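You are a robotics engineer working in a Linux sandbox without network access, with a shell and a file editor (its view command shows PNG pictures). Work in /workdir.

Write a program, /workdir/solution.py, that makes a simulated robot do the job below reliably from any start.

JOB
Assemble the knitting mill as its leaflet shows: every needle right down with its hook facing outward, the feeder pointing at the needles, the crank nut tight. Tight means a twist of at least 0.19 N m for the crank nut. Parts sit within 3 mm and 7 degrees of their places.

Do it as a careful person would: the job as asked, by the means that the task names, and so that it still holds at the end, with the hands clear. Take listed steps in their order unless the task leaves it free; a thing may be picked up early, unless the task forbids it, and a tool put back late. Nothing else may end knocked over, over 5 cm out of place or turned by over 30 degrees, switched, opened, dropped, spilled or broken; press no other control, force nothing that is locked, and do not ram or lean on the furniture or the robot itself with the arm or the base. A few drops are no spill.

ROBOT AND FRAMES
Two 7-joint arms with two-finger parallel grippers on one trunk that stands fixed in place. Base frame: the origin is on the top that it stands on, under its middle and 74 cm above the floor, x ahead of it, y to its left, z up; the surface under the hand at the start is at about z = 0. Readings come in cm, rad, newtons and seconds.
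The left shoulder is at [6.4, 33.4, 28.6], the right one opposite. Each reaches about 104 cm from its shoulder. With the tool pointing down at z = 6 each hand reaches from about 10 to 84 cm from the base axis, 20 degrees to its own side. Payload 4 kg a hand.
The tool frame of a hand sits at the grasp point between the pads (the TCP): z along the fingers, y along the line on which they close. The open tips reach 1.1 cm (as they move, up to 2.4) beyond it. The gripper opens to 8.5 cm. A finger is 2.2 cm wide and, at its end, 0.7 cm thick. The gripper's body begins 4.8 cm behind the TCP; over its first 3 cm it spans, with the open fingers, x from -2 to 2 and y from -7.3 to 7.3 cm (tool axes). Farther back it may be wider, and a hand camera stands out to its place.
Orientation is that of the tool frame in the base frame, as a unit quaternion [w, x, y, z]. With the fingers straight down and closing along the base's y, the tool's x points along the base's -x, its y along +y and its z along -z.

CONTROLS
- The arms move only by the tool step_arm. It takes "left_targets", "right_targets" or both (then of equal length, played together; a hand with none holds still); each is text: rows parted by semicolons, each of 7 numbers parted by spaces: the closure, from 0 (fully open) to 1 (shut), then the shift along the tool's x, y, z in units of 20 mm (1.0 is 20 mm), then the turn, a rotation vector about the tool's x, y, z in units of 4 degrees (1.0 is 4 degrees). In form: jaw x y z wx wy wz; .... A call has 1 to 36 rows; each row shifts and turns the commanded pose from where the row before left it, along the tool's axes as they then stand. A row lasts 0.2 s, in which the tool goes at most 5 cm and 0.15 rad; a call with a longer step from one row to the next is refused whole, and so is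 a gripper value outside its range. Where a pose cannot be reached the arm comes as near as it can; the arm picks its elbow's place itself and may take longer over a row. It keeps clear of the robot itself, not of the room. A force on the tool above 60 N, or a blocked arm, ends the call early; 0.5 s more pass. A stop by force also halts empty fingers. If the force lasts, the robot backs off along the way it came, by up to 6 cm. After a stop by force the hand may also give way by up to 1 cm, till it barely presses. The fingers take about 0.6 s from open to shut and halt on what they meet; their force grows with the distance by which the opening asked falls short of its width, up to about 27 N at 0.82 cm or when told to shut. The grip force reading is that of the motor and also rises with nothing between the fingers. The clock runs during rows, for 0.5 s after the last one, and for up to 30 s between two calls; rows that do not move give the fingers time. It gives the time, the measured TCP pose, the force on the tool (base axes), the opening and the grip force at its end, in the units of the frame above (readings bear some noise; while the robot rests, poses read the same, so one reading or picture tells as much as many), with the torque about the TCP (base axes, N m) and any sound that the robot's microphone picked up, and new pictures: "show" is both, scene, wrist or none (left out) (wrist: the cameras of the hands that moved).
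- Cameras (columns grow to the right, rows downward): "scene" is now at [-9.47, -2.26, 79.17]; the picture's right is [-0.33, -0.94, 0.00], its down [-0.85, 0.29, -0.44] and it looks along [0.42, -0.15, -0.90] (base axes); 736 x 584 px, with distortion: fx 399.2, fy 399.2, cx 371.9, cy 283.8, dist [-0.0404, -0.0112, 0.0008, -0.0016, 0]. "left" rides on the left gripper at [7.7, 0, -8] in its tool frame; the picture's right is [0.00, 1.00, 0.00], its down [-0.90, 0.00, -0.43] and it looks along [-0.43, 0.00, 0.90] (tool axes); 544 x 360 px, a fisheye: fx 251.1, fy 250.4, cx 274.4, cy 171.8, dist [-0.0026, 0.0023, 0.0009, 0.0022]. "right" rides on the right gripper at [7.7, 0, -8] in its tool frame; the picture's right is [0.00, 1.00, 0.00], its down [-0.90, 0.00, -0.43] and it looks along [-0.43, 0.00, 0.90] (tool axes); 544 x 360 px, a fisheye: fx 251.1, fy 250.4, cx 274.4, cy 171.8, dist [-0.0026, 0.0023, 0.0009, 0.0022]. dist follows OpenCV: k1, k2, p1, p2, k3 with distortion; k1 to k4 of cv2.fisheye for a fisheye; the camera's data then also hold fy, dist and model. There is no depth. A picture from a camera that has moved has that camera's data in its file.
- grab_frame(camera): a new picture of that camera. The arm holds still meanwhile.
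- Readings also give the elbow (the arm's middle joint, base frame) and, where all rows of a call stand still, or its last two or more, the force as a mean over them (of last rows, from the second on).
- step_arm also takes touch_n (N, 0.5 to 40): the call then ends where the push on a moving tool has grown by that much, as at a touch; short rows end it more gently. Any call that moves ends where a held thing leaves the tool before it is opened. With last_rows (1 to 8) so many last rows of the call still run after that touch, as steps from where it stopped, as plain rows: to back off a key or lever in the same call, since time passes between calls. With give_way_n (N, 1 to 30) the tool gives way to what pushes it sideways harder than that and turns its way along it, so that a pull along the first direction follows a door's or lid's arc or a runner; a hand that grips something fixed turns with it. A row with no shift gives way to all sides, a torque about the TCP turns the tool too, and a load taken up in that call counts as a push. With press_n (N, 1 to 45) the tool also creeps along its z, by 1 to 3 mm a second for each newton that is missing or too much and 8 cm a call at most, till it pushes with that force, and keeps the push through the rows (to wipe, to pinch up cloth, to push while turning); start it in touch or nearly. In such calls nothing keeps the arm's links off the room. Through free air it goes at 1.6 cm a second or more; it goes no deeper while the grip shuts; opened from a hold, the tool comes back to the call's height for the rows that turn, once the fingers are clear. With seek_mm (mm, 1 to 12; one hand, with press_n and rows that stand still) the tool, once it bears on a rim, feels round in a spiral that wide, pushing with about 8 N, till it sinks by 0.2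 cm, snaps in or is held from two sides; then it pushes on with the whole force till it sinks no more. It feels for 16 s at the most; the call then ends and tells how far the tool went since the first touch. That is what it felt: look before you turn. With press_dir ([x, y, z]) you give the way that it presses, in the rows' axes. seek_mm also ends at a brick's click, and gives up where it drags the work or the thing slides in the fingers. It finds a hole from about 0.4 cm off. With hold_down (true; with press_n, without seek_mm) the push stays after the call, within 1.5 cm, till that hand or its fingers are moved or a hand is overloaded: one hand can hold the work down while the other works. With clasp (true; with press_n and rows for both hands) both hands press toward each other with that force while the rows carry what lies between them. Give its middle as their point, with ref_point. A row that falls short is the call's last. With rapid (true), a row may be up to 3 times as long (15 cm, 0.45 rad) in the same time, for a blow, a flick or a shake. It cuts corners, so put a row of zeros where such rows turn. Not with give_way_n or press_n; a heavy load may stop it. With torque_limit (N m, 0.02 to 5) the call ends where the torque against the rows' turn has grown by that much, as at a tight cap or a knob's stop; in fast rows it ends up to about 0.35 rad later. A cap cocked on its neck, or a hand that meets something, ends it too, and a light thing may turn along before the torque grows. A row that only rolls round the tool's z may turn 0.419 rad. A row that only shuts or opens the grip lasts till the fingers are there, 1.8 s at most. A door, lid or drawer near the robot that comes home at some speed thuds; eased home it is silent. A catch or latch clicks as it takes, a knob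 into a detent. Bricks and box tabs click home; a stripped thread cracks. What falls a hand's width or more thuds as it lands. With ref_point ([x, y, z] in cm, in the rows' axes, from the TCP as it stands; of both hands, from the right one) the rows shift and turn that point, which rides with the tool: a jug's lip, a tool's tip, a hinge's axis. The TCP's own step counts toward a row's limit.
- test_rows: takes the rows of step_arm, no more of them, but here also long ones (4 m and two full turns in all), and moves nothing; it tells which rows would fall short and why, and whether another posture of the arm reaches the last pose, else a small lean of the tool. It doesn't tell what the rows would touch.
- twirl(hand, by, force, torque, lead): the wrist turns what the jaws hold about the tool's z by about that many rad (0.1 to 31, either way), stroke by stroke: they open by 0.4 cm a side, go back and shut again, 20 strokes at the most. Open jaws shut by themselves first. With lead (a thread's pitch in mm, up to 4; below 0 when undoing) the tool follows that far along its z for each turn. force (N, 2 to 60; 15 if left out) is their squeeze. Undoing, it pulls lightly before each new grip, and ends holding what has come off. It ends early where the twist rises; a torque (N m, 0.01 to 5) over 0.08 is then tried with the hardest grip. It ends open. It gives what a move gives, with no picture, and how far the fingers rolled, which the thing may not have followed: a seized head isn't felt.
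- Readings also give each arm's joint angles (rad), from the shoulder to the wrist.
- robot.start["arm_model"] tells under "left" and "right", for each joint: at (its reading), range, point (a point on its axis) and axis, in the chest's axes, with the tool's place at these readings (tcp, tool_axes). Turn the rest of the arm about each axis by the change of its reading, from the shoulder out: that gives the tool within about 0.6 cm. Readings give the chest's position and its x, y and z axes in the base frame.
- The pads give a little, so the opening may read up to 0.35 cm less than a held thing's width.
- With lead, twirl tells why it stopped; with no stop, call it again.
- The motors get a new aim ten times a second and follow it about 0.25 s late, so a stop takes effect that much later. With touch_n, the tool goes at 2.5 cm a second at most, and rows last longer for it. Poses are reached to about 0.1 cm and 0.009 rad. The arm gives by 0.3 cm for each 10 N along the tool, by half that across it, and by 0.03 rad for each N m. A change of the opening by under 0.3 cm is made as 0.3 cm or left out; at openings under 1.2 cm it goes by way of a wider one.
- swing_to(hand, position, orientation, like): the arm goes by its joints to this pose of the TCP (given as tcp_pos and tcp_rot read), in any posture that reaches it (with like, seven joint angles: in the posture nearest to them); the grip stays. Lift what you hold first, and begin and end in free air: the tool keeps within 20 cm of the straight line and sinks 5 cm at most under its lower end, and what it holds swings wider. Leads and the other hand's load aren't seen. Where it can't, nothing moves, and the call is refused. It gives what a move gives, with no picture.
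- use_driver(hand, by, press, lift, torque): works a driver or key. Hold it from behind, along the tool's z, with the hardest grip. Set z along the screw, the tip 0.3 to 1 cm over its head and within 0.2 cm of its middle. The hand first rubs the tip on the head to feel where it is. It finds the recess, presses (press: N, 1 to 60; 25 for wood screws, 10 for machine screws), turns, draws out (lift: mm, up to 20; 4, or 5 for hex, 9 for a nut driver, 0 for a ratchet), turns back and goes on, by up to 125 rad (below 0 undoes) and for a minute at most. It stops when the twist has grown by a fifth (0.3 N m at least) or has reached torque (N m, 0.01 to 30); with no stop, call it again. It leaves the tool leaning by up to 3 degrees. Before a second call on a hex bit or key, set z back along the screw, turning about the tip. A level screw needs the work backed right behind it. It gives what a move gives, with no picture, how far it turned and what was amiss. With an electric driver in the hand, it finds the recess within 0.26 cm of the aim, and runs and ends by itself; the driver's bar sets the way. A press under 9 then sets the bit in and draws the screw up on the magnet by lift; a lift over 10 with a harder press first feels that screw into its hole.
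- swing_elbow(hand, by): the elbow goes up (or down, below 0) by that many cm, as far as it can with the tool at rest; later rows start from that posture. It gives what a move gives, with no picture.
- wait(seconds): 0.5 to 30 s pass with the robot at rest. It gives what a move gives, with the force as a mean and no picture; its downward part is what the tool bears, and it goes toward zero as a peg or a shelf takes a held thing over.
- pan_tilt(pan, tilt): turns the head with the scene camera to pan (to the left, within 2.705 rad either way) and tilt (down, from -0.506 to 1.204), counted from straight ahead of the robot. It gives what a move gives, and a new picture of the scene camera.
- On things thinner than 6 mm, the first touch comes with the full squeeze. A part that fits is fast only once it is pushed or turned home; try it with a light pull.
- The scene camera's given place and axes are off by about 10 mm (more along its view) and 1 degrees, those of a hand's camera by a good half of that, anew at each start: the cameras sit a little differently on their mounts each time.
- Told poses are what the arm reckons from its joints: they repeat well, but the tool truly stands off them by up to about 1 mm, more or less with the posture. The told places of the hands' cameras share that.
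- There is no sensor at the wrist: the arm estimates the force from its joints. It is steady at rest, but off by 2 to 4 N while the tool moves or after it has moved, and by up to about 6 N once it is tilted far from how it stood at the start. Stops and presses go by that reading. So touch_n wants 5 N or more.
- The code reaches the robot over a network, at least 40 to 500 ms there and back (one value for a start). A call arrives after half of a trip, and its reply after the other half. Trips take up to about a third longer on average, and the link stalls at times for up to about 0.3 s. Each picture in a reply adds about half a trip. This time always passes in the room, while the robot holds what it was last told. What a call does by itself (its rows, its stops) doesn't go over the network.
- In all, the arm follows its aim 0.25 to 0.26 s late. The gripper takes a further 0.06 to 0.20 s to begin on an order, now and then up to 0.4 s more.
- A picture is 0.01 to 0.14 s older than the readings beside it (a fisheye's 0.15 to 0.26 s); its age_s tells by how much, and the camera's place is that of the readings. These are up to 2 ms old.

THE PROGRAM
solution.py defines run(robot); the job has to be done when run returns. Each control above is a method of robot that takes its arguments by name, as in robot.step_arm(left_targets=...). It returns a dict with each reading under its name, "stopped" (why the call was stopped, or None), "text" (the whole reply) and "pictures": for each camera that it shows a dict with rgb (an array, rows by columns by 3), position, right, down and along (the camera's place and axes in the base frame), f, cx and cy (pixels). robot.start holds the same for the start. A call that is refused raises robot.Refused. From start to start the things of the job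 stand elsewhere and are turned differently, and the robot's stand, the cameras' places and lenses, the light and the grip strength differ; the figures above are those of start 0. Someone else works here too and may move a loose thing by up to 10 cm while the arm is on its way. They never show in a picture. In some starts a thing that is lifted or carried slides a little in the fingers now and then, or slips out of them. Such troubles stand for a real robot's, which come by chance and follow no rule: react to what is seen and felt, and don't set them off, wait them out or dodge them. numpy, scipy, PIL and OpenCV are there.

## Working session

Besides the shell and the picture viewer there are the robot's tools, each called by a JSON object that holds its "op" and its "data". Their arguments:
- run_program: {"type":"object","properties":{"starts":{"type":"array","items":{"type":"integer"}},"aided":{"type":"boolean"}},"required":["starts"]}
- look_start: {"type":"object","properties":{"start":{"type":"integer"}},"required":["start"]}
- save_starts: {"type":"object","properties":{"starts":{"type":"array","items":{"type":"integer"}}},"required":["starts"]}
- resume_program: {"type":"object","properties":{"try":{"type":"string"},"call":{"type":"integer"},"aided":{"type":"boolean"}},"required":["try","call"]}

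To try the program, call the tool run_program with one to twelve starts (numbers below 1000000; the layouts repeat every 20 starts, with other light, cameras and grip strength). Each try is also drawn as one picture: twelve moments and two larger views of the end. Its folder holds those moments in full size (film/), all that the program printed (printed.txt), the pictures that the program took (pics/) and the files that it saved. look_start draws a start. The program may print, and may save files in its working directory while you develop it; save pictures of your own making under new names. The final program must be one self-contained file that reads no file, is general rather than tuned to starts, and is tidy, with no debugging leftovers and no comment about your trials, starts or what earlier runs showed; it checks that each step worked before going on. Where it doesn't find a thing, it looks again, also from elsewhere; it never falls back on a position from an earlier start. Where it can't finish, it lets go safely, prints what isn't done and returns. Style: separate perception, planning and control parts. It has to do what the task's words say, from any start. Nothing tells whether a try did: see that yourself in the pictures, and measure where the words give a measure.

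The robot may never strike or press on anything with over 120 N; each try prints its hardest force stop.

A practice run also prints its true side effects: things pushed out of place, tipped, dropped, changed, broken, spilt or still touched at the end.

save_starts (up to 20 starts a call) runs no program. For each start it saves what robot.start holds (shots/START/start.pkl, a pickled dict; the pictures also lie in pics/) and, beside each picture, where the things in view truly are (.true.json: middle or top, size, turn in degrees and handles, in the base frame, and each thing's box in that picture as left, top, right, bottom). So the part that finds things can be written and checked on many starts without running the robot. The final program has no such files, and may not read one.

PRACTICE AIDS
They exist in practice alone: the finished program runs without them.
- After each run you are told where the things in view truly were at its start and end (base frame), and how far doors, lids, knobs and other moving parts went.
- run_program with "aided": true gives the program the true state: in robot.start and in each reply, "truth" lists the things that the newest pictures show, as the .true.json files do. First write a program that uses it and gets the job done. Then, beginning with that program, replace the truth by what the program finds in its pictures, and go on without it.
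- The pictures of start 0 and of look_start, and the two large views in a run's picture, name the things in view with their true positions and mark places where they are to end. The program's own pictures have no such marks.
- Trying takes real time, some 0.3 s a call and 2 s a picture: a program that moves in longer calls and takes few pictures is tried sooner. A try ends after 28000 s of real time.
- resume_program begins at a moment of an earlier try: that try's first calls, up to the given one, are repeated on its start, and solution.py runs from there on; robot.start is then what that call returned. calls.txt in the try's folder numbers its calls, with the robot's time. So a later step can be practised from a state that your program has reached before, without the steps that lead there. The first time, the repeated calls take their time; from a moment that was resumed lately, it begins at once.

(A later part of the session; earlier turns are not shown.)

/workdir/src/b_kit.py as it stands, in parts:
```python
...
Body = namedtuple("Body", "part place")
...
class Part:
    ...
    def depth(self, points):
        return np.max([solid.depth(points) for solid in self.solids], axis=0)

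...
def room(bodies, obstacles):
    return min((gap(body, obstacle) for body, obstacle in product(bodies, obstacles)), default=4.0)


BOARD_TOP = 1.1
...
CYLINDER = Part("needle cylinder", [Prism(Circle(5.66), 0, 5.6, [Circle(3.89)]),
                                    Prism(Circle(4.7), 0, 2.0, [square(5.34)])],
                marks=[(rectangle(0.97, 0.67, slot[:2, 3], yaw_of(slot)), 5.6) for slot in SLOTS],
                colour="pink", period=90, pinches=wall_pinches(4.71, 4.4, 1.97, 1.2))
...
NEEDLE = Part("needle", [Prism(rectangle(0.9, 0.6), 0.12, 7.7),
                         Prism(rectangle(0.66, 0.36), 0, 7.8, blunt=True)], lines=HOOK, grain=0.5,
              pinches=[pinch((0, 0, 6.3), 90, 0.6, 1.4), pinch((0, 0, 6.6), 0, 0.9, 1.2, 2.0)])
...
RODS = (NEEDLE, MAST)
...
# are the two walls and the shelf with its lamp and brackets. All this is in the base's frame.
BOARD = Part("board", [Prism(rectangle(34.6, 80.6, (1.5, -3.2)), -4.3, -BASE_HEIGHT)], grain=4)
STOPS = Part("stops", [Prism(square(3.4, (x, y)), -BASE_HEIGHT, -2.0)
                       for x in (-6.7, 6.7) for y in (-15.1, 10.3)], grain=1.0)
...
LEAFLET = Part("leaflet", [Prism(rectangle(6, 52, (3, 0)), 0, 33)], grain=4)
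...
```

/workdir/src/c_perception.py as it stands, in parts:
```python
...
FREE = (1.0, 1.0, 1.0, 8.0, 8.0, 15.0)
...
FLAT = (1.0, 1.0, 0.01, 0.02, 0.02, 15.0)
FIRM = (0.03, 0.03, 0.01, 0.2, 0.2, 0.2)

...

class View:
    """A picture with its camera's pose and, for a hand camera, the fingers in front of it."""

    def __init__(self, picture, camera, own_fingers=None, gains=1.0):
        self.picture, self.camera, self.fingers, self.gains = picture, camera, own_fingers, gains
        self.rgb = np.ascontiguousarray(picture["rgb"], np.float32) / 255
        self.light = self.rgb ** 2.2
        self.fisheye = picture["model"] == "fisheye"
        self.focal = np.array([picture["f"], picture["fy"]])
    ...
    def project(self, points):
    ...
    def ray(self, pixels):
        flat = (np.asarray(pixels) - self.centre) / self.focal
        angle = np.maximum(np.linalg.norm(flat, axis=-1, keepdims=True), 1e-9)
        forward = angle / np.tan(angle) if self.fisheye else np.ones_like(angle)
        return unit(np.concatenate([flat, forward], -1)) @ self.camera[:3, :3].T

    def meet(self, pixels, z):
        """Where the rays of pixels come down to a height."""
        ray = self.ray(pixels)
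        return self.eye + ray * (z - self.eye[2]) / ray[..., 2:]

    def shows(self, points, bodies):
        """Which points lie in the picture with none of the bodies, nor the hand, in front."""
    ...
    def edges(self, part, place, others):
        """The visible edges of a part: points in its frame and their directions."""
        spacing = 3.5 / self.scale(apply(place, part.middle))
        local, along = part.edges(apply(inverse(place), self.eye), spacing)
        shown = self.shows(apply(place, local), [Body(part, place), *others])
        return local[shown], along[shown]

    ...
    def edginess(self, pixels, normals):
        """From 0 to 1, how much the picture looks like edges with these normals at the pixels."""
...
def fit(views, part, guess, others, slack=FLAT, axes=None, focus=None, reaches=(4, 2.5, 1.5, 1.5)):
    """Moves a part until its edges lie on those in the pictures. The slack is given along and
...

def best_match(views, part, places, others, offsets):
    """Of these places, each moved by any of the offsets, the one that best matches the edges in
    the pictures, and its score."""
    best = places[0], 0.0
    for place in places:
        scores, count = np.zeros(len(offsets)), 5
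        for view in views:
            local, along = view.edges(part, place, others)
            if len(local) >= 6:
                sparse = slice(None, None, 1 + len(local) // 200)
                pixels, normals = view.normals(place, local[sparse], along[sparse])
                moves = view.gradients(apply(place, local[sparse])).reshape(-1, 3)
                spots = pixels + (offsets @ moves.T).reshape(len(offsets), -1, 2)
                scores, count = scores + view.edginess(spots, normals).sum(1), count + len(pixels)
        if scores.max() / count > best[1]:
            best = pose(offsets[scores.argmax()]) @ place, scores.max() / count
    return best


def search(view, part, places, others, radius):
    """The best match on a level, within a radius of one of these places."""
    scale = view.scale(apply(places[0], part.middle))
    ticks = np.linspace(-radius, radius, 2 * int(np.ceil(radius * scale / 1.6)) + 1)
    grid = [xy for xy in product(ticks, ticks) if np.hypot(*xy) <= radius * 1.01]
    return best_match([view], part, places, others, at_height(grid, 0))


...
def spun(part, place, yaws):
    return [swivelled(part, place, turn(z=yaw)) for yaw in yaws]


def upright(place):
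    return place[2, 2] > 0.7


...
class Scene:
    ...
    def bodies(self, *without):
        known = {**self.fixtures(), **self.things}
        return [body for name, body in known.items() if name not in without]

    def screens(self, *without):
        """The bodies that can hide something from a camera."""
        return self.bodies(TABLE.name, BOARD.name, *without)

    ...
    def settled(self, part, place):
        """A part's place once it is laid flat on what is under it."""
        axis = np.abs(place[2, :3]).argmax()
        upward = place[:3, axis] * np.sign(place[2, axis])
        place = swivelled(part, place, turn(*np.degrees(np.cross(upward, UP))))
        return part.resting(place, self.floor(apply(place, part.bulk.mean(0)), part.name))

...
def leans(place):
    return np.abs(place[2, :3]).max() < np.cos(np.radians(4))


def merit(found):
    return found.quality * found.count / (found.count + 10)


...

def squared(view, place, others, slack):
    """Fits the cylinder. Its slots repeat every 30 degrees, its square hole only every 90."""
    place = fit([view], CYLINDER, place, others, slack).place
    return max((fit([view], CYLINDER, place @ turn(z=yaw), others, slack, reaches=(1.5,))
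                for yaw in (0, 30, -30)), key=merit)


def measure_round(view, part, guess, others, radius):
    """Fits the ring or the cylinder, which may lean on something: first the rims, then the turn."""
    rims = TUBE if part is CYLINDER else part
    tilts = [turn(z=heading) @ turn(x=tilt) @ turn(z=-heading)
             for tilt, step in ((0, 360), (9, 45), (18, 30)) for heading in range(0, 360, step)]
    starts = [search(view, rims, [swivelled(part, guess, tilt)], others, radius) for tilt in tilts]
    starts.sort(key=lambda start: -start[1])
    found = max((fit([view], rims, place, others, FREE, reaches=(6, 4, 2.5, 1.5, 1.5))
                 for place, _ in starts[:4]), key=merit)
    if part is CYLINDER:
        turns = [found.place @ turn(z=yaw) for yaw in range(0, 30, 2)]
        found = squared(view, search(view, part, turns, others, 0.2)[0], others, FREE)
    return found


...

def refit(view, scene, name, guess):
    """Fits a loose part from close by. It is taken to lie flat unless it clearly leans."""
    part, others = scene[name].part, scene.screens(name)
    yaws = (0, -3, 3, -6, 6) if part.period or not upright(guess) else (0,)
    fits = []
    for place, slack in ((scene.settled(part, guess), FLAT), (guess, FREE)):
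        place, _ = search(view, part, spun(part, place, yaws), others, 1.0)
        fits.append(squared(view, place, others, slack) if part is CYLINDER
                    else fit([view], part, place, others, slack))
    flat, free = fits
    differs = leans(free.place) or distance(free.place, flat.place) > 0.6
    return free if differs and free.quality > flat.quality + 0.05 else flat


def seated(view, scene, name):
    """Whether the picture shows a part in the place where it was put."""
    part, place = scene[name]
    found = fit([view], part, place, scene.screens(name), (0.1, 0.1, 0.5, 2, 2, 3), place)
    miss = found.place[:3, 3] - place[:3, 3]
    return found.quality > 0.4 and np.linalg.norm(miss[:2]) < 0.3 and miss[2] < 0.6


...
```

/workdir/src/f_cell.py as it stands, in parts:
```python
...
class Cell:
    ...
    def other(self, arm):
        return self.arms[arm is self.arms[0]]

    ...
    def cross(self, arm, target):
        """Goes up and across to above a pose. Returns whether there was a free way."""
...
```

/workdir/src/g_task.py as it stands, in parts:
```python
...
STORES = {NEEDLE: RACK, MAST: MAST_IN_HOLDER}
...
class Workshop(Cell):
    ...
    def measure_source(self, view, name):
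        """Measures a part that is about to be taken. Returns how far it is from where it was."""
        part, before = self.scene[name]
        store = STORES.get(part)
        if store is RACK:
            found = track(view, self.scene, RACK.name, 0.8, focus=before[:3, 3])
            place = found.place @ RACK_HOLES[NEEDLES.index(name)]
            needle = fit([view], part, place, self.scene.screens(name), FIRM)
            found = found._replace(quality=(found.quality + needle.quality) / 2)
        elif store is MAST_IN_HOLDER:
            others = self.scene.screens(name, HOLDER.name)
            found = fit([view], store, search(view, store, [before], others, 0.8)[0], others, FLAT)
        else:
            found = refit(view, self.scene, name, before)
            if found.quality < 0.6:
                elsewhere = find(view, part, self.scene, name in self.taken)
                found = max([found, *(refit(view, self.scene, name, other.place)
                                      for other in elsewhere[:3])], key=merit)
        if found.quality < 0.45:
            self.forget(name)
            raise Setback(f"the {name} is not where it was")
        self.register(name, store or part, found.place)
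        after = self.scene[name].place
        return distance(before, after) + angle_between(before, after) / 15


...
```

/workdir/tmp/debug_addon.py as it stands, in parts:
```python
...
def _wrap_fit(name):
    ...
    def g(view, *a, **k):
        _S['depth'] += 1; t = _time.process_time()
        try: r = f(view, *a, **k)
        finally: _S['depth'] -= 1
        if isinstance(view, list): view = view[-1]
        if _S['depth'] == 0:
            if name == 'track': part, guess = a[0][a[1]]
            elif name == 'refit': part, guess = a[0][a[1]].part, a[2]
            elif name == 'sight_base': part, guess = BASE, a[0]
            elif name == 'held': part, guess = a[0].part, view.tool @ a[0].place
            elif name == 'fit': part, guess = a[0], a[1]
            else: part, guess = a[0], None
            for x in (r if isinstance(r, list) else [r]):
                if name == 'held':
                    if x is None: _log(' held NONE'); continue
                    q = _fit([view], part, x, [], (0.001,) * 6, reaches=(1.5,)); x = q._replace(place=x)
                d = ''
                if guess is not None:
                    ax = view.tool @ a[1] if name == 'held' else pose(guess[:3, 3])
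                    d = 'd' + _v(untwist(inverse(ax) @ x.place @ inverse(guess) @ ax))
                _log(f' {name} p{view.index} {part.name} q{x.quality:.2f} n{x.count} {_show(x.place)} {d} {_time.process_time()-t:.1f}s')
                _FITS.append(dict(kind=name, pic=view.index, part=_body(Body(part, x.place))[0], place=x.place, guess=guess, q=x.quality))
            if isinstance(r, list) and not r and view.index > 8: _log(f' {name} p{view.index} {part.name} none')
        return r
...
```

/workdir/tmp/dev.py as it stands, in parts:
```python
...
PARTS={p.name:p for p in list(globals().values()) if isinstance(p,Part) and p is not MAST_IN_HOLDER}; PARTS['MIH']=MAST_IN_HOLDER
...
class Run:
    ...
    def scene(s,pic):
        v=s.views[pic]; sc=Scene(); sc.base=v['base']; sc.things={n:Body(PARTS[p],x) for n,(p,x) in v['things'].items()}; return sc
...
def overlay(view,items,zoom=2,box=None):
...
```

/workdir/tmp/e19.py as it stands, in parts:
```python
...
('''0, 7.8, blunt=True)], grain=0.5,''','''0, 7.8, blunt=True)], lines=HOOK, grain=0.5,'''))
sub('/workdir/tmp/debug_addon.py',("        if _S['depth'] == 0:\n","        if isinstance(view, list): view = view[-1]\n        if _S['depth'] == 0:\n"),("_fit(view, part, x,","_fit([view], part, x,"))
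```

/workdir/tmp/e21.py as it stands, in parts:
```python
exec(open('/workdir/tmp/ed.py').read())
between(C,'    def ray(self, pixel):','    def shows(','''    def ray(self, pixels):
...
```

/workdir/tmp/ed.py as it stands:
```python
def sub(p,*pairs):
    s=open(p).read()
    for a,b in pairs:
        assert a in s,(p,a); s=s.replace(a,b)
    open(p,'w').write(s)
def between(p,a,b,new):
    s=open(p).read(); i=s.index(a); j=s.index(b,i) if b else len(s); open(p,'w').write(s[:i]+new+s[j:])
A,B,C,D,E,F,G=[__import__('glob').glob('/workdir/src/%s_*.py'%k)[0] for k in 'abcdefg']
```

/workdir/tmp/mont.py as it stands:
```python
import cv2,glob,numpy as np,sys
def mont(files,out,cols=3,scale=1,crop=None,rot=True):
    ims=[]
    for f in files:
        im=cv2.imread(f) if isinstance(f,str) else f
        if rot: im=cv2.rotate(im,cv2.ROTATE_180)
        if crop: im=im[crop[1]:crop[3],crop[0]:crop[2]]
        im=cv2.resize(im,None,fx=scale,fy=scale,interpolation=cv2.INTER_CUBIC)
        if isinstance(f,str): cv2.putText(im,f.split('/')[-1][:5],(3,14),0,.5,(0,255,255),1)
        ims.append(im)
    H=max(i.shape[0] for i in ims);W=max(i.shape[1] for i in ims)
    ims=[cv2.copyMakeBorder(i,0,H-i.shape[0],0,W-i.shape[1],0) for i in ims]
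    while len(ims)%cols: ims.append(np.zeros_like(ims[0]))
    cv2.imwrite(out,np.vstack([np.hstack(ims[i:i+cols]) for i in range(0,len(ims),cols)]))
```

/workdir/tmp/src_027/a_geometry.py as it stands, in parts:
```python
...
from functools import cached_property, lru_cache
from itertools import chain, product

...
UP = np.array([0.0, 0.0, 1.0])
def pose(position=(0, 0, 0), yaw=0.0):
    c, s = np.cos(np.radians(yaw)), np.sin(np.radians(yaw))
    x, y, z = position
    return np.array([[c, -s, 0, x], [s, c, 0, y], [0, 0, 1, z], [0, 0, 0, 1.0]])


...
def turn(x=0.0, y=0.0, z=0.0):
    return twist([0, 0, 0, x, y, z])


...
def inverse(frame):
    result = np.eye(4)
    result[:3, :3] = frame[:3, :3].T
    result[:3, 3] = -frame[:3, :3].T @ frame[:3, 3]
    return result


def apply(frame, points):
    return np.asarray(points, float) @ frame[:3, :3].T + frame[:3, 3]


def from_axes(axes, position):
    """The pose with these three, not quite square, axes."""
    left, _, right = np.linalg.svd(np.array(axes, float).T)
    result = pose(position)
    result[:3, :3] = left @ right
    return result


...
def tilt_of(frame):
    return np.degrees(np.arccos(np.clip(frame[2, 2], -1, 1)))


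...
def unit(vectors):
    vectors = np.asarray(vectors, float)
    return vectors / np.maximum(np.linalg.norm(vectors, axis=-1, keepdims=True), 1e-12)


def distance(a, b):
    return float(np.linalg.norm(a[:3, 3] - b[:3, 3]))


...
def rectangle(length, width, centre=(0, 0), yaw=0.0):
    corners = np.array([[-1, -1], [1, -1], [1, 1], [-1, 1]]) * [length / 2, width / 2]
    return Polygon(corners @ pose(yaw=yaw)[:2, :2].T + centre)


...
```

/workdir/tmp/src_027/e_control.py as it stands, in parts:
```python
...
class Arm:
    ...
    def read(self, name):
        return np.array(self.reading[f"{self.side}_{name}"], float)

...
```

View /workdir/tmp/v046.png

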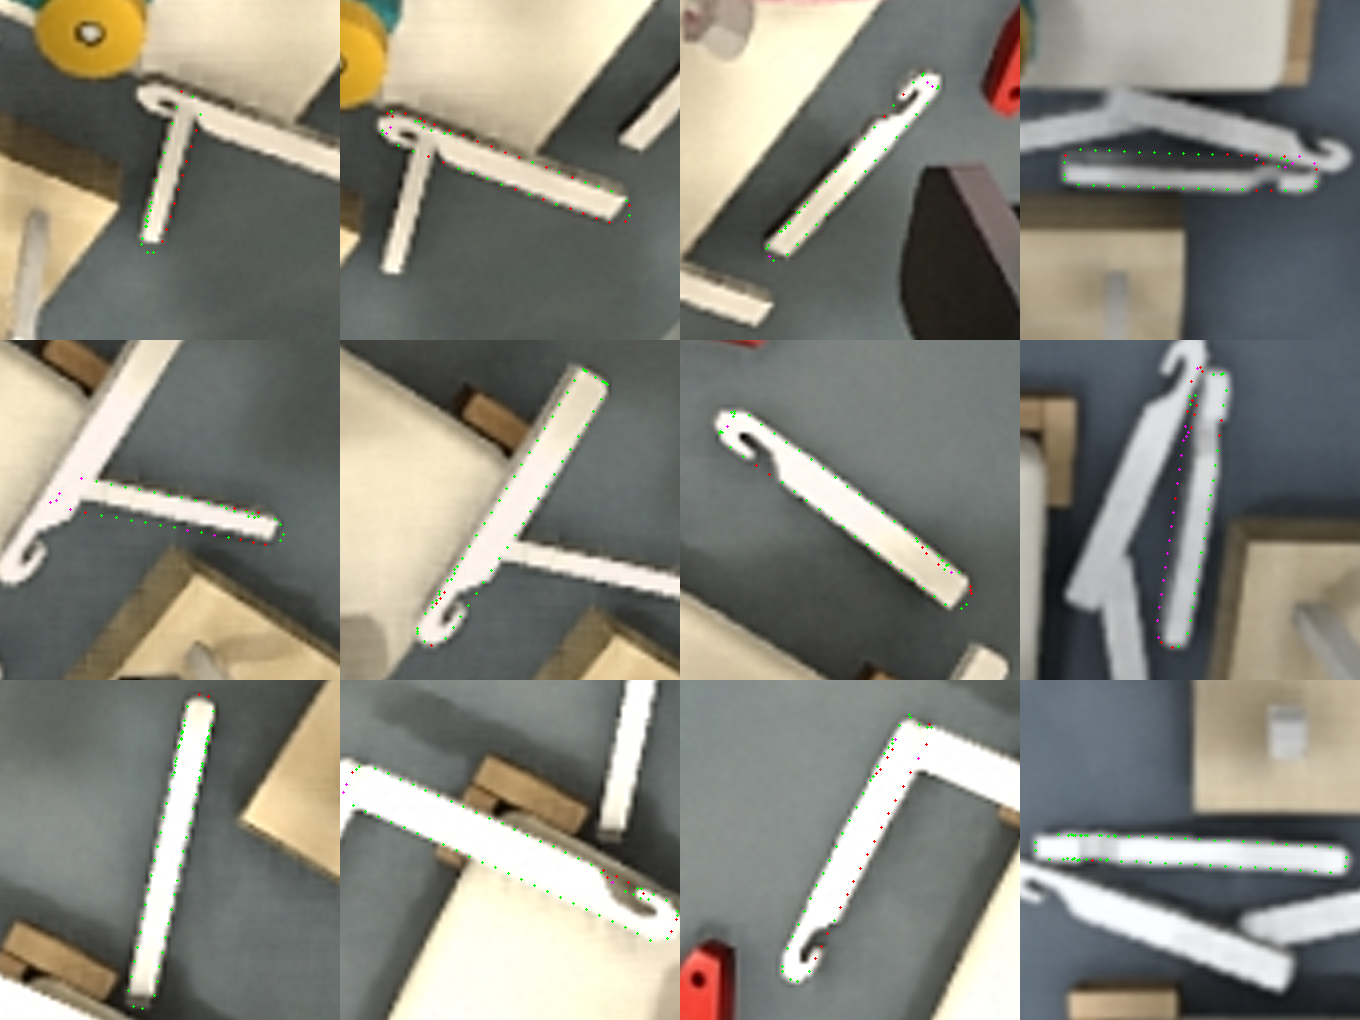

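```bash
cd /workdir && cat > tmp/e22.py <<'E'
exec(open('/workdir/tmp/ed.py').read())
import re
sub(A,('from itertools import chain, product','from itertools import chain, combinations, product'))
sub(C,('''def search(view, part, places, others, radius):
    """The best match on a level, within a radius of one of these places."""
    scale = view.scale(apply(places[0], part.middle))
''','''def search(views, part, places, others, radius):
    """The best match on a level, within a radius of one of these places."""
    scale = views[0].scale(apply(places[0], part.middle))
'''),('best_match([view], part','best_match(views, part'),
('def squared(view, place','def squared(views, place'),
('''    place = fit([view], CYLINDER, place, others, slack).place
    return max((fit([view], CYLINDER''','''    place = fit(views, CYLINDER, place, others, slack).place
    return max((fit(views, CYLINDER'''),
('squared(view, search(','squared([view], search('))
for f in (C,G):
    s=open(f).read(); s=re.sub(r'(?<![a-z])search\(view,','search([view],',s); open(f,'w').write(s)
between(C,'def refit(','def seated(','''def refit(views, scene, part, guess, others):
    """Fits a loose part near a guess. It is taken to lie flat unless it clearly leans."""
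    yaws = (0, -3, 3, -6, 6) if part.period or not upright(guess) else (0,)
    fits = []
    for place, slack in ((scene.settled(part, guess), FLAT), (guess, FREE)):
        place, _ = search(views, part, spun(part, place, yaws), others, 1.0)
        if part is CYLINDER:
            fits.append(squared(views, place, others, slack))
        elif part in RODS and slack is FREE and not upright(place):
            fits.append(fit(views, part, place, others, UNROLLED, place @ pose(part.middle)))
        else:
            fits.append(fit(views, part, place, others, slack))
    flat, free = fits
    differs = leans(free.place) or distance(free.place, flat.place) > 0.6
    return free if differs and free.quality > flat.quality + 0.05 else flat


def streaks(view, bodies):
    """The straight edges in a picture that no known body explains, as the rays to their ends."""
    known = np.zeros(view.rgb.shape[:2], np.uint8)
    for body in bodies:
        local, _ = view.edges(*body, [other for other in bodies if other is not body])
        for pixel in np.round(view.project(apply(body.place, local))).astype(int):
            cv2.circle(known, pixel, 2, 1, -1)
    grey = cv2.GaussianBlur(np.uint8(255 * view.rgb.min(2)), (0, 0), 0.6)
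    ends = cv2.createLineSegmentDetector(scale=1.0).detect(grey)[0].reshape(-1, 2, 2)
    explained = cv2.remap(known, np.linspace(ends[:, 0], ends[:, 1], 7), None, cv2.INTER_NEAREST)
    ends = ends[(np.linalg.norm(ends[:, 1] - ends[:, 0], axis=1) > 9) & (explained.mean(0) < 0.6)]
    ends = ends[view.ray(ends.mean(1))[:, 2] < -0.5]
    return view.ray(ends[view.shows(view.meet(ends.mean(1), BOARD_TOP), [])])


def cuts(eye, rays, other_eye, other_rays):
    """Where the end rays of each streak in one picture meet the plane of each in another."""
    normals = np.cross(other_rays[:, 0], other_rays[:, 1])
    reach = (normals @ (other_eye - eye))[:, None] / np.einsum("ikx,jx->ijk", rays, normals)
    return eye + reach[..., None] * rays[:, None]


def struts(views, scene, length):
    """Unexplained straight edges in space, up to a length, the clearest first. Each is given by
    its middle, its direction and the length that shows."""
    sets = [(view.eye, streaks(view, scene.screens())) for view in views]
    ends = np.vstack([np.concatenate([cuts(*a, *b), cuts(*b, *a).swapaxes(0, 1)], 2)
                      .reshape(-1, 4, 3) for a, b in combinations(sets, 2)])
    along = unit(ends[:, 1] - ends[:, 0])
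    marks = np.einsum("nkx,nx->nk", ends - ends[:, :1], along)
    spans = np.ptp(marks, axis=1)
    shared = np.abs(marks[:, 1::2] - marks[:, ::2]).sum(1) - spans
    middles = ends[:, 0] + along * (marks.min(1) + spans / 2)[:, None]
    found = []
    for index in np.flatnonzero((spans < length + 1) & (shared > 0.8) & (middles[:, 2] < 12)):
        trail = middles[index] + np.outer(np.linspace(-0.45, 0.45, 9), spans[index] * along[index])
        if buried(trail, scene.bodies(), 0.3) < 0.5:
            lines = [view.normals(pose(), trail, along[index]) for view in views]
            clarity = sum(view.edginess(pixels[None], normals).mean()
                          for view, (pixels, normals) in zip(views, lines))
            found.append((-clarity * np.sqrt(shared[index]), index))
    return [(middles[index], along[index], spans[index]) for _, index in sorted(found)]


def rod_guesses(views, part, scene):
    """Rough places for a fallen rod, the best first. Unless it stands, it rests on a face."""
    length, tried, matches = 2 * part.middle[2], [], []
    for middle, along, span in struts(views, scene, length):
        if len(tried) < 30 and not any(
                np.abs(apply(inverse(axes), middle) / (0.8, 0.8, 3)).max() < 1
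                and abs(along @ axes[:3, 2]) > 0.97 for axes in tried):
            across = unit(np.cross(along, UP))
            axes = from_axes([across, np.cross(along, across), along], middle)
            slide, ticks = abs(length - span) / 2 + 0.4, np.linspace(-0.6, 0.6, 7)
            offsets = np.array(list(product(ticks, ticks, np.arange(-slide, slide, 0.3))))
            places = [axes @ turn(z=roll) @ pose(-part.middle)
                      for roll in range(0, 180, 30 if abs(along[2]) > 0.95 else 90)]
            tried.append(axes)
            matches.append(best_match(views, part, places, scene.screens(),
                                      offsets @ axes[:3, :3].T))
    return [place for place, _ in sorted(matches, key=lambda match: -match[1])]


def reversals(part, place):
    """The ways round that a rod can have in a place."""
    ways = [turn(), turn(x=180)] + ([turn(y=180), turn(z=180)] if part is NEEDLE else [])
    return [place @ pose(part.middle) @ way @ pose(-part.middle) for way in ways]


''')
sub(C,('FIRM = (','UNROLLED = (1.0, 1.0, 1.0, 8.0, 8.0, 0.3)\nFIRM = ('),
('''class View:''','''def buried(points, bodies, depth=0.0):
    """The share of the points that lie so deep inside any of the bodies."""
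    return np.any([part.depth(apply(inverse(place), points)) > depth for part, place in bodies],
                  axis=0).mean()


class View:'''))
sub(G,('refit(view, self.scene, name, before)','refit([view], self.scene, part, before, others)'),
('refit(view, self.scene, name, other.place)','refit([view], self.scene, part, other.place, others)'),
('''        store = STORES.get(part)
''','''        store, others = STORES.get(part), self.scene.screens(name)
'''))
sub('/workdir/tmp/debug_addon.py',("part, guess = a[0][a[1]].part, a[2]","part, guess = a[1], a[2]"))
E
python tmp/e22.py; cd tmp && cat > rods.py <<'E'
from dev import *
def cases(run):
    r=Run(run)
    for f in r.fits:
        if f['kind']=='truth' and len(f['pics'])>1:
            yield r,f,[r.view(p) for p in f['pics']],r.scene(f['pics'][0])
def strays(f,sc,part):
    T={}
    for tr in f['truth']:
        for t in tr or []:
            if t['name']==('mill needle' if part is NEEDLE else 'feeder mast'):
                c=np.array(t['centre'])
                if not any(b.part is part and np.linalg.norm(apply(b.place,part.middle)-c)<.6 for b in sc.things.values()): T[tuple(c.round(0))]=t
    return list(T.values())
if __name__=='__main__':
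  for run in sys.argv[1:]:
    cs=list(cases(run))
    for r,f,views,sc in [cs[0],cs[2],cs[-3],cs[-1]]:
        part=PARTS[f['part']]; t0=time.time(); G=rod_guesses(views,part,sc)[:10]; T=strays(f,sc,part); o=sc.screens()
        fl=[[refit(views,sc,part,p,o) for p in reversals(part,g)] for g in G]; fits=[max(x,key=merit) for x in fl]
        print(run,f['pics'],'%.0fs'%(time.time()-t0))
        used=set()
        for t in T:
            d=[np.linalg.norm(apply(x.place,part.middle)-t['centre']) for x in fits]; near=[i for i in range(len(d)) if d[i]<1]; used|={i for i in range(len(d)) if d[i]<3.5}
            i=max(near,key=lambda i:fits[i].quality) if near else int(np.argmin(d)); x=fits[i]
            print('  ',t['centre'],t['tilt'],'away %.0f'%np.linalg.norm((t['centre']-f['here'])[:2]),'d%.2f q%.2f n%d k%d tilt%.0f'%(d[i],x.quality,x.count,i,tilt_of(x.place)),np.array([y.quality for y in fl[i]]) if near else '')
        print('   false',[ '%.2f/%d'%(x.quality,x.count)+str(apply(x.place,part.middle).round(0)) for x in sorted((fits[i] for i in range(len(fits)) if i not in used),key=lambda z:-merit(z))[:3]])
E
python rods.py 029_start190 030_start184 031_start161
```

```text
029_start190 [37, 38, 39] 8s
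   [28.5, -21.5, 7.0] 0 away 0 d0.09 q0.88 n117 k7 tilt0 [0.76 0.81 0.88 0.84]
   false ['1.00/46[ 24. -27.   2.]', '0.78/91[ 55. -15.   5.]', '0.76/99[ 49. -15.  10.]']
029_start190 [47, 48, 49] 8s
   [40.9, 0.3, 3.6] 126 away 7 d0.08 q0.80 n139 k0 tilt127 [0.8  0.68 0.61 0.64]
   [36.9, -2.0, 4.8] 90 away 6 d0.12 q0.87 n158 k6 tilt90 [0.84 0.87 0.82 0.81]
   [28.5, -21.6, 7.0] 0 away 26 d21.35 q0.87 n158 k6 tilt90 
   false ['0.84/95[53. -2.  1.]', '0.92/48[33. 11.  6.]', '0.70/119[51. -1.  5.]']
029_start190 [52, 53, 54] 7s
   [40.9, 0.3, 3.6] 126 away 23 d9.93 q0.66 n83 k3 tilt90 
   [36.9, -2.0, 4.8] 90 away 20 d7.20 q0.66 n83 k3 tilt90 
   [28.5, -21.6, 7.0] 0 away 4 d8.39 q0.81 n77 k0 tilt90 
   [32.7, -21.5, 7.0] 1 away 0 d6.14 q0.80 n50 k7 tilt105 
   false ['0.87/86[ 54. -15.   4.]', '0.81/77[ 23. -27.   3.]', '0.77/107[ 32. -10.   7.]']
029_start190 [62, 63, 64] 5s
   [43.8, 12.6, 6.0] 0 away 0 d8.37 q0.67 n182 k2 tilt115 
   false ['0.68/170[54. 17.  3.]', '0.68/188[52. 17.  6.]', '0.67/182[52. 15.  6.]']
030_start184 [36, 37, 38] 9s
   [32.6, -10.4, 4.6] 90 away 5 d0.22 q0.52 n171 k0 tilt90 [0.46 0.52 0.48 0.44]
   false ['0.86/114[48. -3.  0.]', '0.81/106[48. -5.  0.]', '0.93/29[ 28. -18.   2.]']
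030_start184 [46, 47, 48] 10s
   [17.9, -7.5, 1.4] 90 away 12 d0.17 q0.72 n87 k4 tilt90 [0.59 0.68 0.72 0.65]
   [22.3, -14.6, 1.4] 90 away 5 d0.17 q0.64 n148 k0 tilt90 [0.59 0.64 0.6  0.51]
   [32.6, -10.4, 4.6] 90 away 6 d0.16 q0.58 n172 k5 tilt90 [0.58 0.56 0.5  0.49]
   false ['0.76/74[ 32. -23.   0.]', '0.79/48[48.  5.  0.]', '0.68/84[46.  2.  4.]']
030_start184 [56, 57, 58] 9s
   [17.9, -7.5, 1.4] 90 away 10 d8.39 q0.66 n144 k4 tilt90 
   [33.0, -16.4, 1.6] 90 away 11 d0.09 q0.81 n130 k0 tilt90 [0.81 0.8  0.77 0.8 ]
   [22.3, -14.6, 1.4] 90 away 10 d0.18 q0.66 n144 k4 tilt90 [0.49 0.48 0.48 0.66]
   [33.5, -11.9, 4.6] 90 away 8 d0.25 q0.52 n176 k5 tilt90 [0.51 0.52 0.48 0.51]
   [38.4, -7.6, 1.4] 90 away 11 d0.09 q0.83 n168 k3 tilt90 [0.79 0.81 0.77 0.83]
   false ['0.84/89[ 49. -11.   0.]', '0.72/54[26.  6.  6.]']
030_start184 [66, 67, 68] 5s
   [36.6, 12.8, 1.7] 90 away 5 d10.62 q0.64 n164 k5 tilt90 
   false ['0.91/34[52. 16. -5.]', '0.75/102[47. -7.  7.]', '0.78/60[ 47. -15.   1.]']
031_start161 [42, 43, 44] 9s
   [38.1, -7.3, 1.4] 90 away 8 d0.07 q0.66 n158 k1 tilt90 [0.64 0.59 0.59 0.66]
   false ['0.79/115[ 49. -16.   1.]', '0.64/126[48. -0.  2.]', '0.55/217[39. -3.  9.]']
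031_start161 [52, 53, 54] 9s
   [17.9, -17.4, 5.0] 0 away 13 d7.86 q0.53 n103 k9 tilt89 
   [32.2, -16.7, 1.6] 90 away 6 d0.08 q0.63 n183 k4 tilt90 [0.56 0.51 0.56 0.63]
   [38.1, -7.3, 1.4] 90 away 10 d0.18 q0.70 n163 k7 tilt90 [0.68 0.7  0.66 0.64]
   false ['0.68/73[ 23. -12.   3.]', '0.57/104[40.  2. 12.]', '0.53/103[ 23. -12.   4.]']
031_start161 [62, 63, 64] 9s
   [17.9, -17.4, 5.0] 0 away 8 d3.81 q0.51 n177 k5 tilt64 
   [21.2, -17.0, 3.0] 64 away 5 d0.11 q0.62 n173 k7 tilt64 [0.55 0.55 0.57 0.62]
   [32.2, -16.7, 1.6] 90 away 8 d0.06 q0.62 n185 k0 tilt90 [0.59 0.58 0.62 0.57]
   [38.1, -7.3, 1.4] 90 away 14 d0.05 q0.78 n138 k3 tilt90 [0.75 0.69 0.66 0.78]
   [27.1, -15.4, 1.4] 90 away 3 d0.09 q0.67 n174 k6 tilt90 [0.57 0.56 0.59 0.67]
   false []
031_start161 [72, 73, 74] 5s
   [20.8, 12.0, 4.9] 90 away 4 d0.16 q0.80 n200 k1 tilt90 [0.8  0.64]
   false ['0.63/79[38. -7.  1.]', '0.61/75[39. -9.  0.]', '0.61/38[27.  6.  7.]']
```

```bash
cd /workdir/tmp && cat > t55.py <<'E'
from rods import *
r,f,views,sc=list(cases('030_start184'))[0]
ims=[]
for v in views[1:]:
    o=sc.bodies('table'); ims.append(overlay(v,[(b.part,b.place,[x for x in o if x is not b]) for b in o if b.part in (BOARD,LEAFLET,STOPS)],2)[:560,60:-60])
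cv2.imwrite('v047.png',np.hstack(ims)[:,::1])
E
python t55.py
```

```text
(no output)
```

View /workdir/tmp/v047.png

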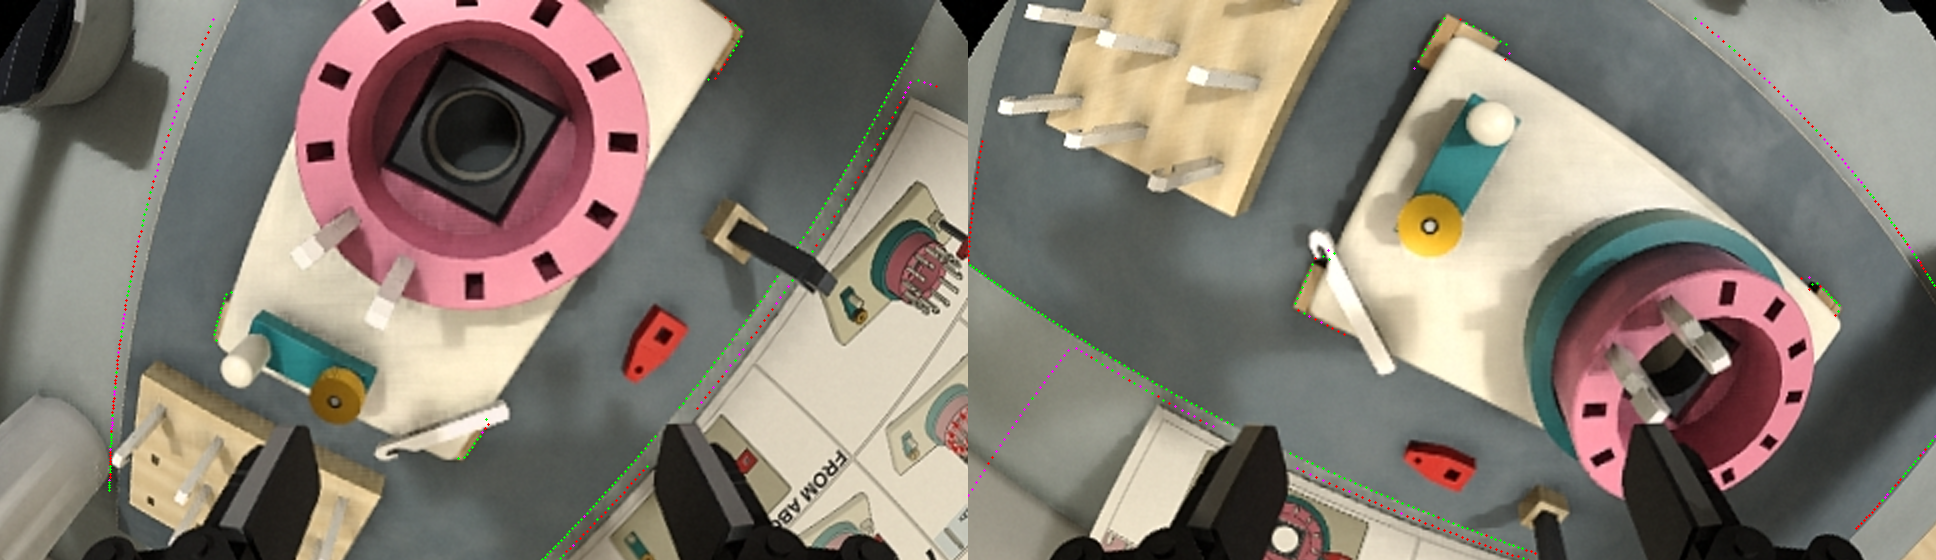

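```bash
cd /workdir && cat > tmp/e23.py <<'E'
exec(open('/workdir/tmp/ed.py').read())
sub(B,('rectangle(34.6, 80.6, (1.5, -3.2))','rectangle(34, 80.6, (1.8, -3.2))'))
sub(C,('''def streaks(view, bodies):
    """The straight edges in a picture that no known body explains, as the rays to their ends."""
    known = np.zeros(view.rgb.shape[:2], np.uint8)
''','''def streaks(view, scene):
    """The straight edges in a picture that the scene does not explain, as rays to their ends."""
    known, bodies = np.zeros(view.rgb.shape[:2], np.uint8), scene.screens()
'''),('''    return view.ray(ends[view.shows(view.meet(ends.mean(1), BOARD_TOP), [])])
''','''    below = view.meet(ends.mean(1), BOARD_TOP)
    on_rim = np.abs(BOARD.solids[0].outline.depth(apply(inverse(scene.base), below)[:, :2])) < 1
    return view.ray(ends[view.shows(below, [scene[LEAFLET.name]]) & ~on_rim])
'''),('streaks(view, scene.screens())','streaks(view, scene)'))
E
python tmp/e23.py; cd tmp && python - <<'E'
s=open('rods.py').read()
s=s.replace("fits=[max(x,key=merit) for x in fl]","fits=[max(x,key=merit) for x in fl]; rm=[room([Body(part,x.place)],sc.bodies()) for x in fits]; bu=[buried(apply(x.place,part.bulk),sc.bodies()) for x in fits]; S=[best_match(views,part,[x.place],o,np.zeros((1,3)))[1] for x in fits]")
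s=s.replace("'d%.2f q%.2f n%d k%d tilt%.0f'%(d[i],x.quality,x.count,i,tilt_of(x.place))","'d%.2f q%.2f n%d s%.2f k%d room%.1f'%(d[i],x.quality,x.count,S[i],i,rm[i])")
s=s.replace(s[s.index("        print('   false'"):],"        print('   false',['%.2f/%d s%.2f r%.1f b%.1f'%(fits[i].quality,fits[i].count,S[i],rm[i],bu[i])+str(apply(fits[i].place,part.middle).round(0)) for i in sorted((i for i in range(len(fits)) if i not in used and rm[i]<.6 and bu[i]<.5),key=lambda i:-merit(fits[i]))[:3]])\n")
s=s.replace("        for t in T:\n","        for t in T:\n            if np.linalg.norm((t['centre']-f['here'])[:2])>15: continue\n")
open('rods.py','w').write(s)
E
python rods.py 029_start190 030_start184 031_start161
```

```text
029_start190 [37, 38, 39] 8s
   [28.5, -21.5, 7.0] 0 away 0 d0.09 q0.88 n117 s0.55 k5 room0.0 [0.76 0.81 0.88 0.84]
   false ['0.74/72 s0.49 r0.5 b0.0[52. -7.  2.]', '0.67/117 s0.50 r-0.0 b0.0[36. -9.  2.]', '0.67/96 s0.39 r0.0 b0.0[32. -8.  1.]']
029_start190 [47, 48, 49] 8s
   [40.9, 0.3, 3.6] 126 away 7 d0.08 q0.80 n139 s0.61 k0 room-0.0 [0.8  0.68 0.61 0.64]
   [36.9, -2.0, 4.8] 90 away 6 d0.12 q0.87 n158 s0.57 k7 room-0.0 [0.84 0.87 0.82 0.81]
   false ['0.84/95 s0.60 r-0.2 b0.0[53. -2.  1.]', '0.44/34 s0.24 r0.0 b0.0[24.  8.  1.]']
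029_start190 [52, 53, 54] 8s
   [28.5, -21.6, 7.0] 0 away 4 d8.39 q0.81 n77 s0.65 k0 room-0.6 
   [32.7, -21.5, 7.0] 1 away 0 d6.14 q0.80 n50 s0.60 k4 room-0.6 
   false ['0.66/83 s0.52 r-0.1 b0.0[37. -8.  2.]', '0.66/83 s0.53 r-0.1 b0.0[37. -8.  2.]', '0.56/89 s0.49 r-0.1 b0.0[28. -8.  2.]']
029_start190 [62, 63, 64] 5s
   [43.8, 12.6, 6.0] 0 away 0 d8.37 q0.67 n182 s0.41 k4 room1.8 
   false ['0.64/169 s0.46 r-0.6 b0.2[53. 16.  1.]', '0.59/106 s0.34 r-0.4 b0.0[36. -1.  6.]', '0.56/156 s0.41 r0.0 b0.0[52. 16.  1.]']
030_start184 [36, 37, 38] 9s
   [32.6, -10.4, 4.6] 90 away 5 d0.22 q0.52 n171 s0.61 k0 room0.0 [0.46 0.52 0.48 0.44]
   false []
030_start184 [46, 47, 48] 10s
   [17.9, -7.5, 1.4] 90 away 12 d0.17 q0.72 n87 s0.65 k5 room0.0 [0.59 0.68 0.72 0.65]
   [22.3, -14.6, 1.4] 90 away 5 d0.17 q0.64 n148 s0.71 k0 room0.0 [0.59 0.64 0.6  0.51]
   [32.6, -10.4, 4.6] 90 away 6 d0.16 q0.58 n172 s0.53 k7 room0.0 [0.58 0.56 0.5  0.49]
   false ['0.48/167 s0.52 r0.2 b0.0[ 25. -13.   4.]']
030_start184 [56, 57, 58] 10s
   [17.9, -7.5, 1.4] 90 away 10 d8.39 q0.66 n144 s0.58 k5 room0.0 
   [33.0, -16.4, 1.6] 90 away 11 d0.09 q0.81 n130 s0.79 k0 room-0.2 [0.81 0.8  0.77 0.8 ]
   [22.3, -14.6, 1.4] 90 away 10 d0.18 q0.66 n144 s0.58 k5 room0.0 [0.49 0.48 0.48 0.66]
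   [33.5, -11.9, 4.6] 90 away 8 d0.25 q0.52 n176 s0.64 k6 room-0.0 [0.51 0.52 0.48 0.51]
   [38.4, -7.6, 1.4] 90 away 11 d0.09 q0.83 n168 s0.67 k4 room-0.0 [0.79 0.81 0.77 0.83]
   false []
030_start184 [66, 67, 68] 5s
   [36.6, 12.8, 1.7] 90 away 5 d12.44 q0.73 n130 s0.39 k9 room-1.3 
   false ['0.62/103 s0.56 r-0.0 b0.0[37. -9.  2.]', '0.60/103 s0.56 r-0.0 b0.0[37. -9.  2.]', '0.59/103 s0.55 r-0.0 b0.0[37. -9.  2.]']
031_start161 [42, 43, 44] 10s
   [38.1, -7.3, 1.4] 90 away 8 d0.07 q0.66 n158 s0.59 k1 room0.0 [0.64 0.59 0.59 0.66]
   false ['0.57/54 s0.40 r-0.0 b0.0[35. -5.  2.]']
031_start161 [52, 53, 54] 10s
   [17.9, -17.4, 5.0] 0 away 13 d7.86 q0.53 n103 s0.46 k9 room-0.6 
   [32.2, -16.7, 1.6] 90 away 6 d0.08 q0.63 n183 s0.63 k4 room-0.0 [0.56 0.51 0.56 0.63]
   [38.1, -7.3, 1.4] 90 away 10 d0.18 q0.70 n163 s0.66 k7 room-0.0 [0.68 0.7  0.66 0.64]
   false ['0.68/73 s0.58 r-0.4 b0.3[ 23. -12.   3.]', '0.57/104 s0.48 r0.4 b0.0[40.  2. 12.]']
031_start161 [62, 63, 64] 9s
   [17.9, -17.4, 5.0] 0 away 8 d3.81 q0.51 n177 s0.54 k5 room-0.2 
   [21.2, -17.0, 3.0] 64 away 5 d0.11 q0.62 n173 s0.64 k7 room-0.1 [0.55 0.55 0.57 0.62]
   [32.2, -16.7, 1.6] 90 away 8 d0.06 q0.62 n185 s0.68 k0 room-0.0 [0.59 0.58 0.62 0.57]
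   [38.1, -7.3, 1.4] 90 away 14 d0.05 q0.78 n138 s0.68 k3 room0.0 [0.75 0.69 0.66 0.78]
   [27.1, -15.4, 1.4] 90 away 3 d0.09 q0.67 n174 s0.68 k6 room0.0 [0.57 0.56 0.59 0.67]
   false []
031_start161 [72, 73, 74] 5s
   [20.8, 12.0, 4.9] 90 away 4 d0.16 q0.80 n200 s0.58 k1 room-0.0 [0.8  0.64]
   false ['0.63/79 s0.37 r-0.5 b0.4[38. -7.  1.]', '0.49/84 s0.32 r0.1 b0.0[-0. -0.  3.]']
```

```bash
cd /workdir/tmp && cat > t56.py <<'E'
from rods import *
r,f,views,sc=list(cases('030_start184'))[-1]
ims=[]
for v in views:
    im=cv2.resize((255*(v.picture['rgb'][...,::-1]/255.)**.7).astype(np.uint8),None,fx=2,fy=2,interpolation=cv2.INTER_CUBIC)
    for a,b in v.project(v.eye+streaks(v,sc)): cv2.line(im,np.int32(a*2+.5),np.int32(b*2+.5),(0,0,255),1)
    c=v.project(np.array([[36.6,12.8,1.7]]))[0]; ims.append(cv2.getRectSubPix(im,(460,400),tuple(np.round(c*2)+.5)))
cv2.imwrite('v048.png',np.hstack(ims))
for k,(m,a,s) in enumerate(struts(views,sc,9.8)):
    if np.linalg.norm(m-[36.6,12.8,1.7])<3: print(k,m,a,'%.1f'%s)
print(k)
E
python t56.py | head -20
```

```text
5 [37.33 12.24  1.6 ] [-0.05 -1.    0.01] 7.9
12 [37.21 12.55  2.37] [ 0.05  1.   -0.  ] 9.1
50 [35.97 12.23  2.43] [-0.06 -1.   -0.03] 8.3
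67 [35.8  13.02  4.13] [-0.09 -0.97  0.24] 7.2
80 [37.14 12.54  2.17] [-0.07 -1.   -0.04] 9.1
115 [35.84 10.51  2.29] [-0.07 -1.   -0.05] 4.5
132 [37.07 13.12  3.35] [-0.09 -0.97  0.22] 6.6
137 [37.24 12.61  1.25] [-0.07 -1.   -0.03] 8.7
145 [35.92 12.05  2.71] [-0.07 -0.99  0.13] 8.6
180 [35.88 11.83  2.92] [-0.04 -0.98 -0.17] 9.7
182 [36.86 13.17  4.59] [-0.05 -1.   -0.01] 7.1
221 [35.78 11.89  2.  ] [-0.08 -0.99 -0.08] 4.5
339 [34.73 13.86  2.65] [ 0.2  -0.86  0.46] 2.2
475 [36.8  12.6   1.16] [0.11 0.98 0.17] 9.6
486
```

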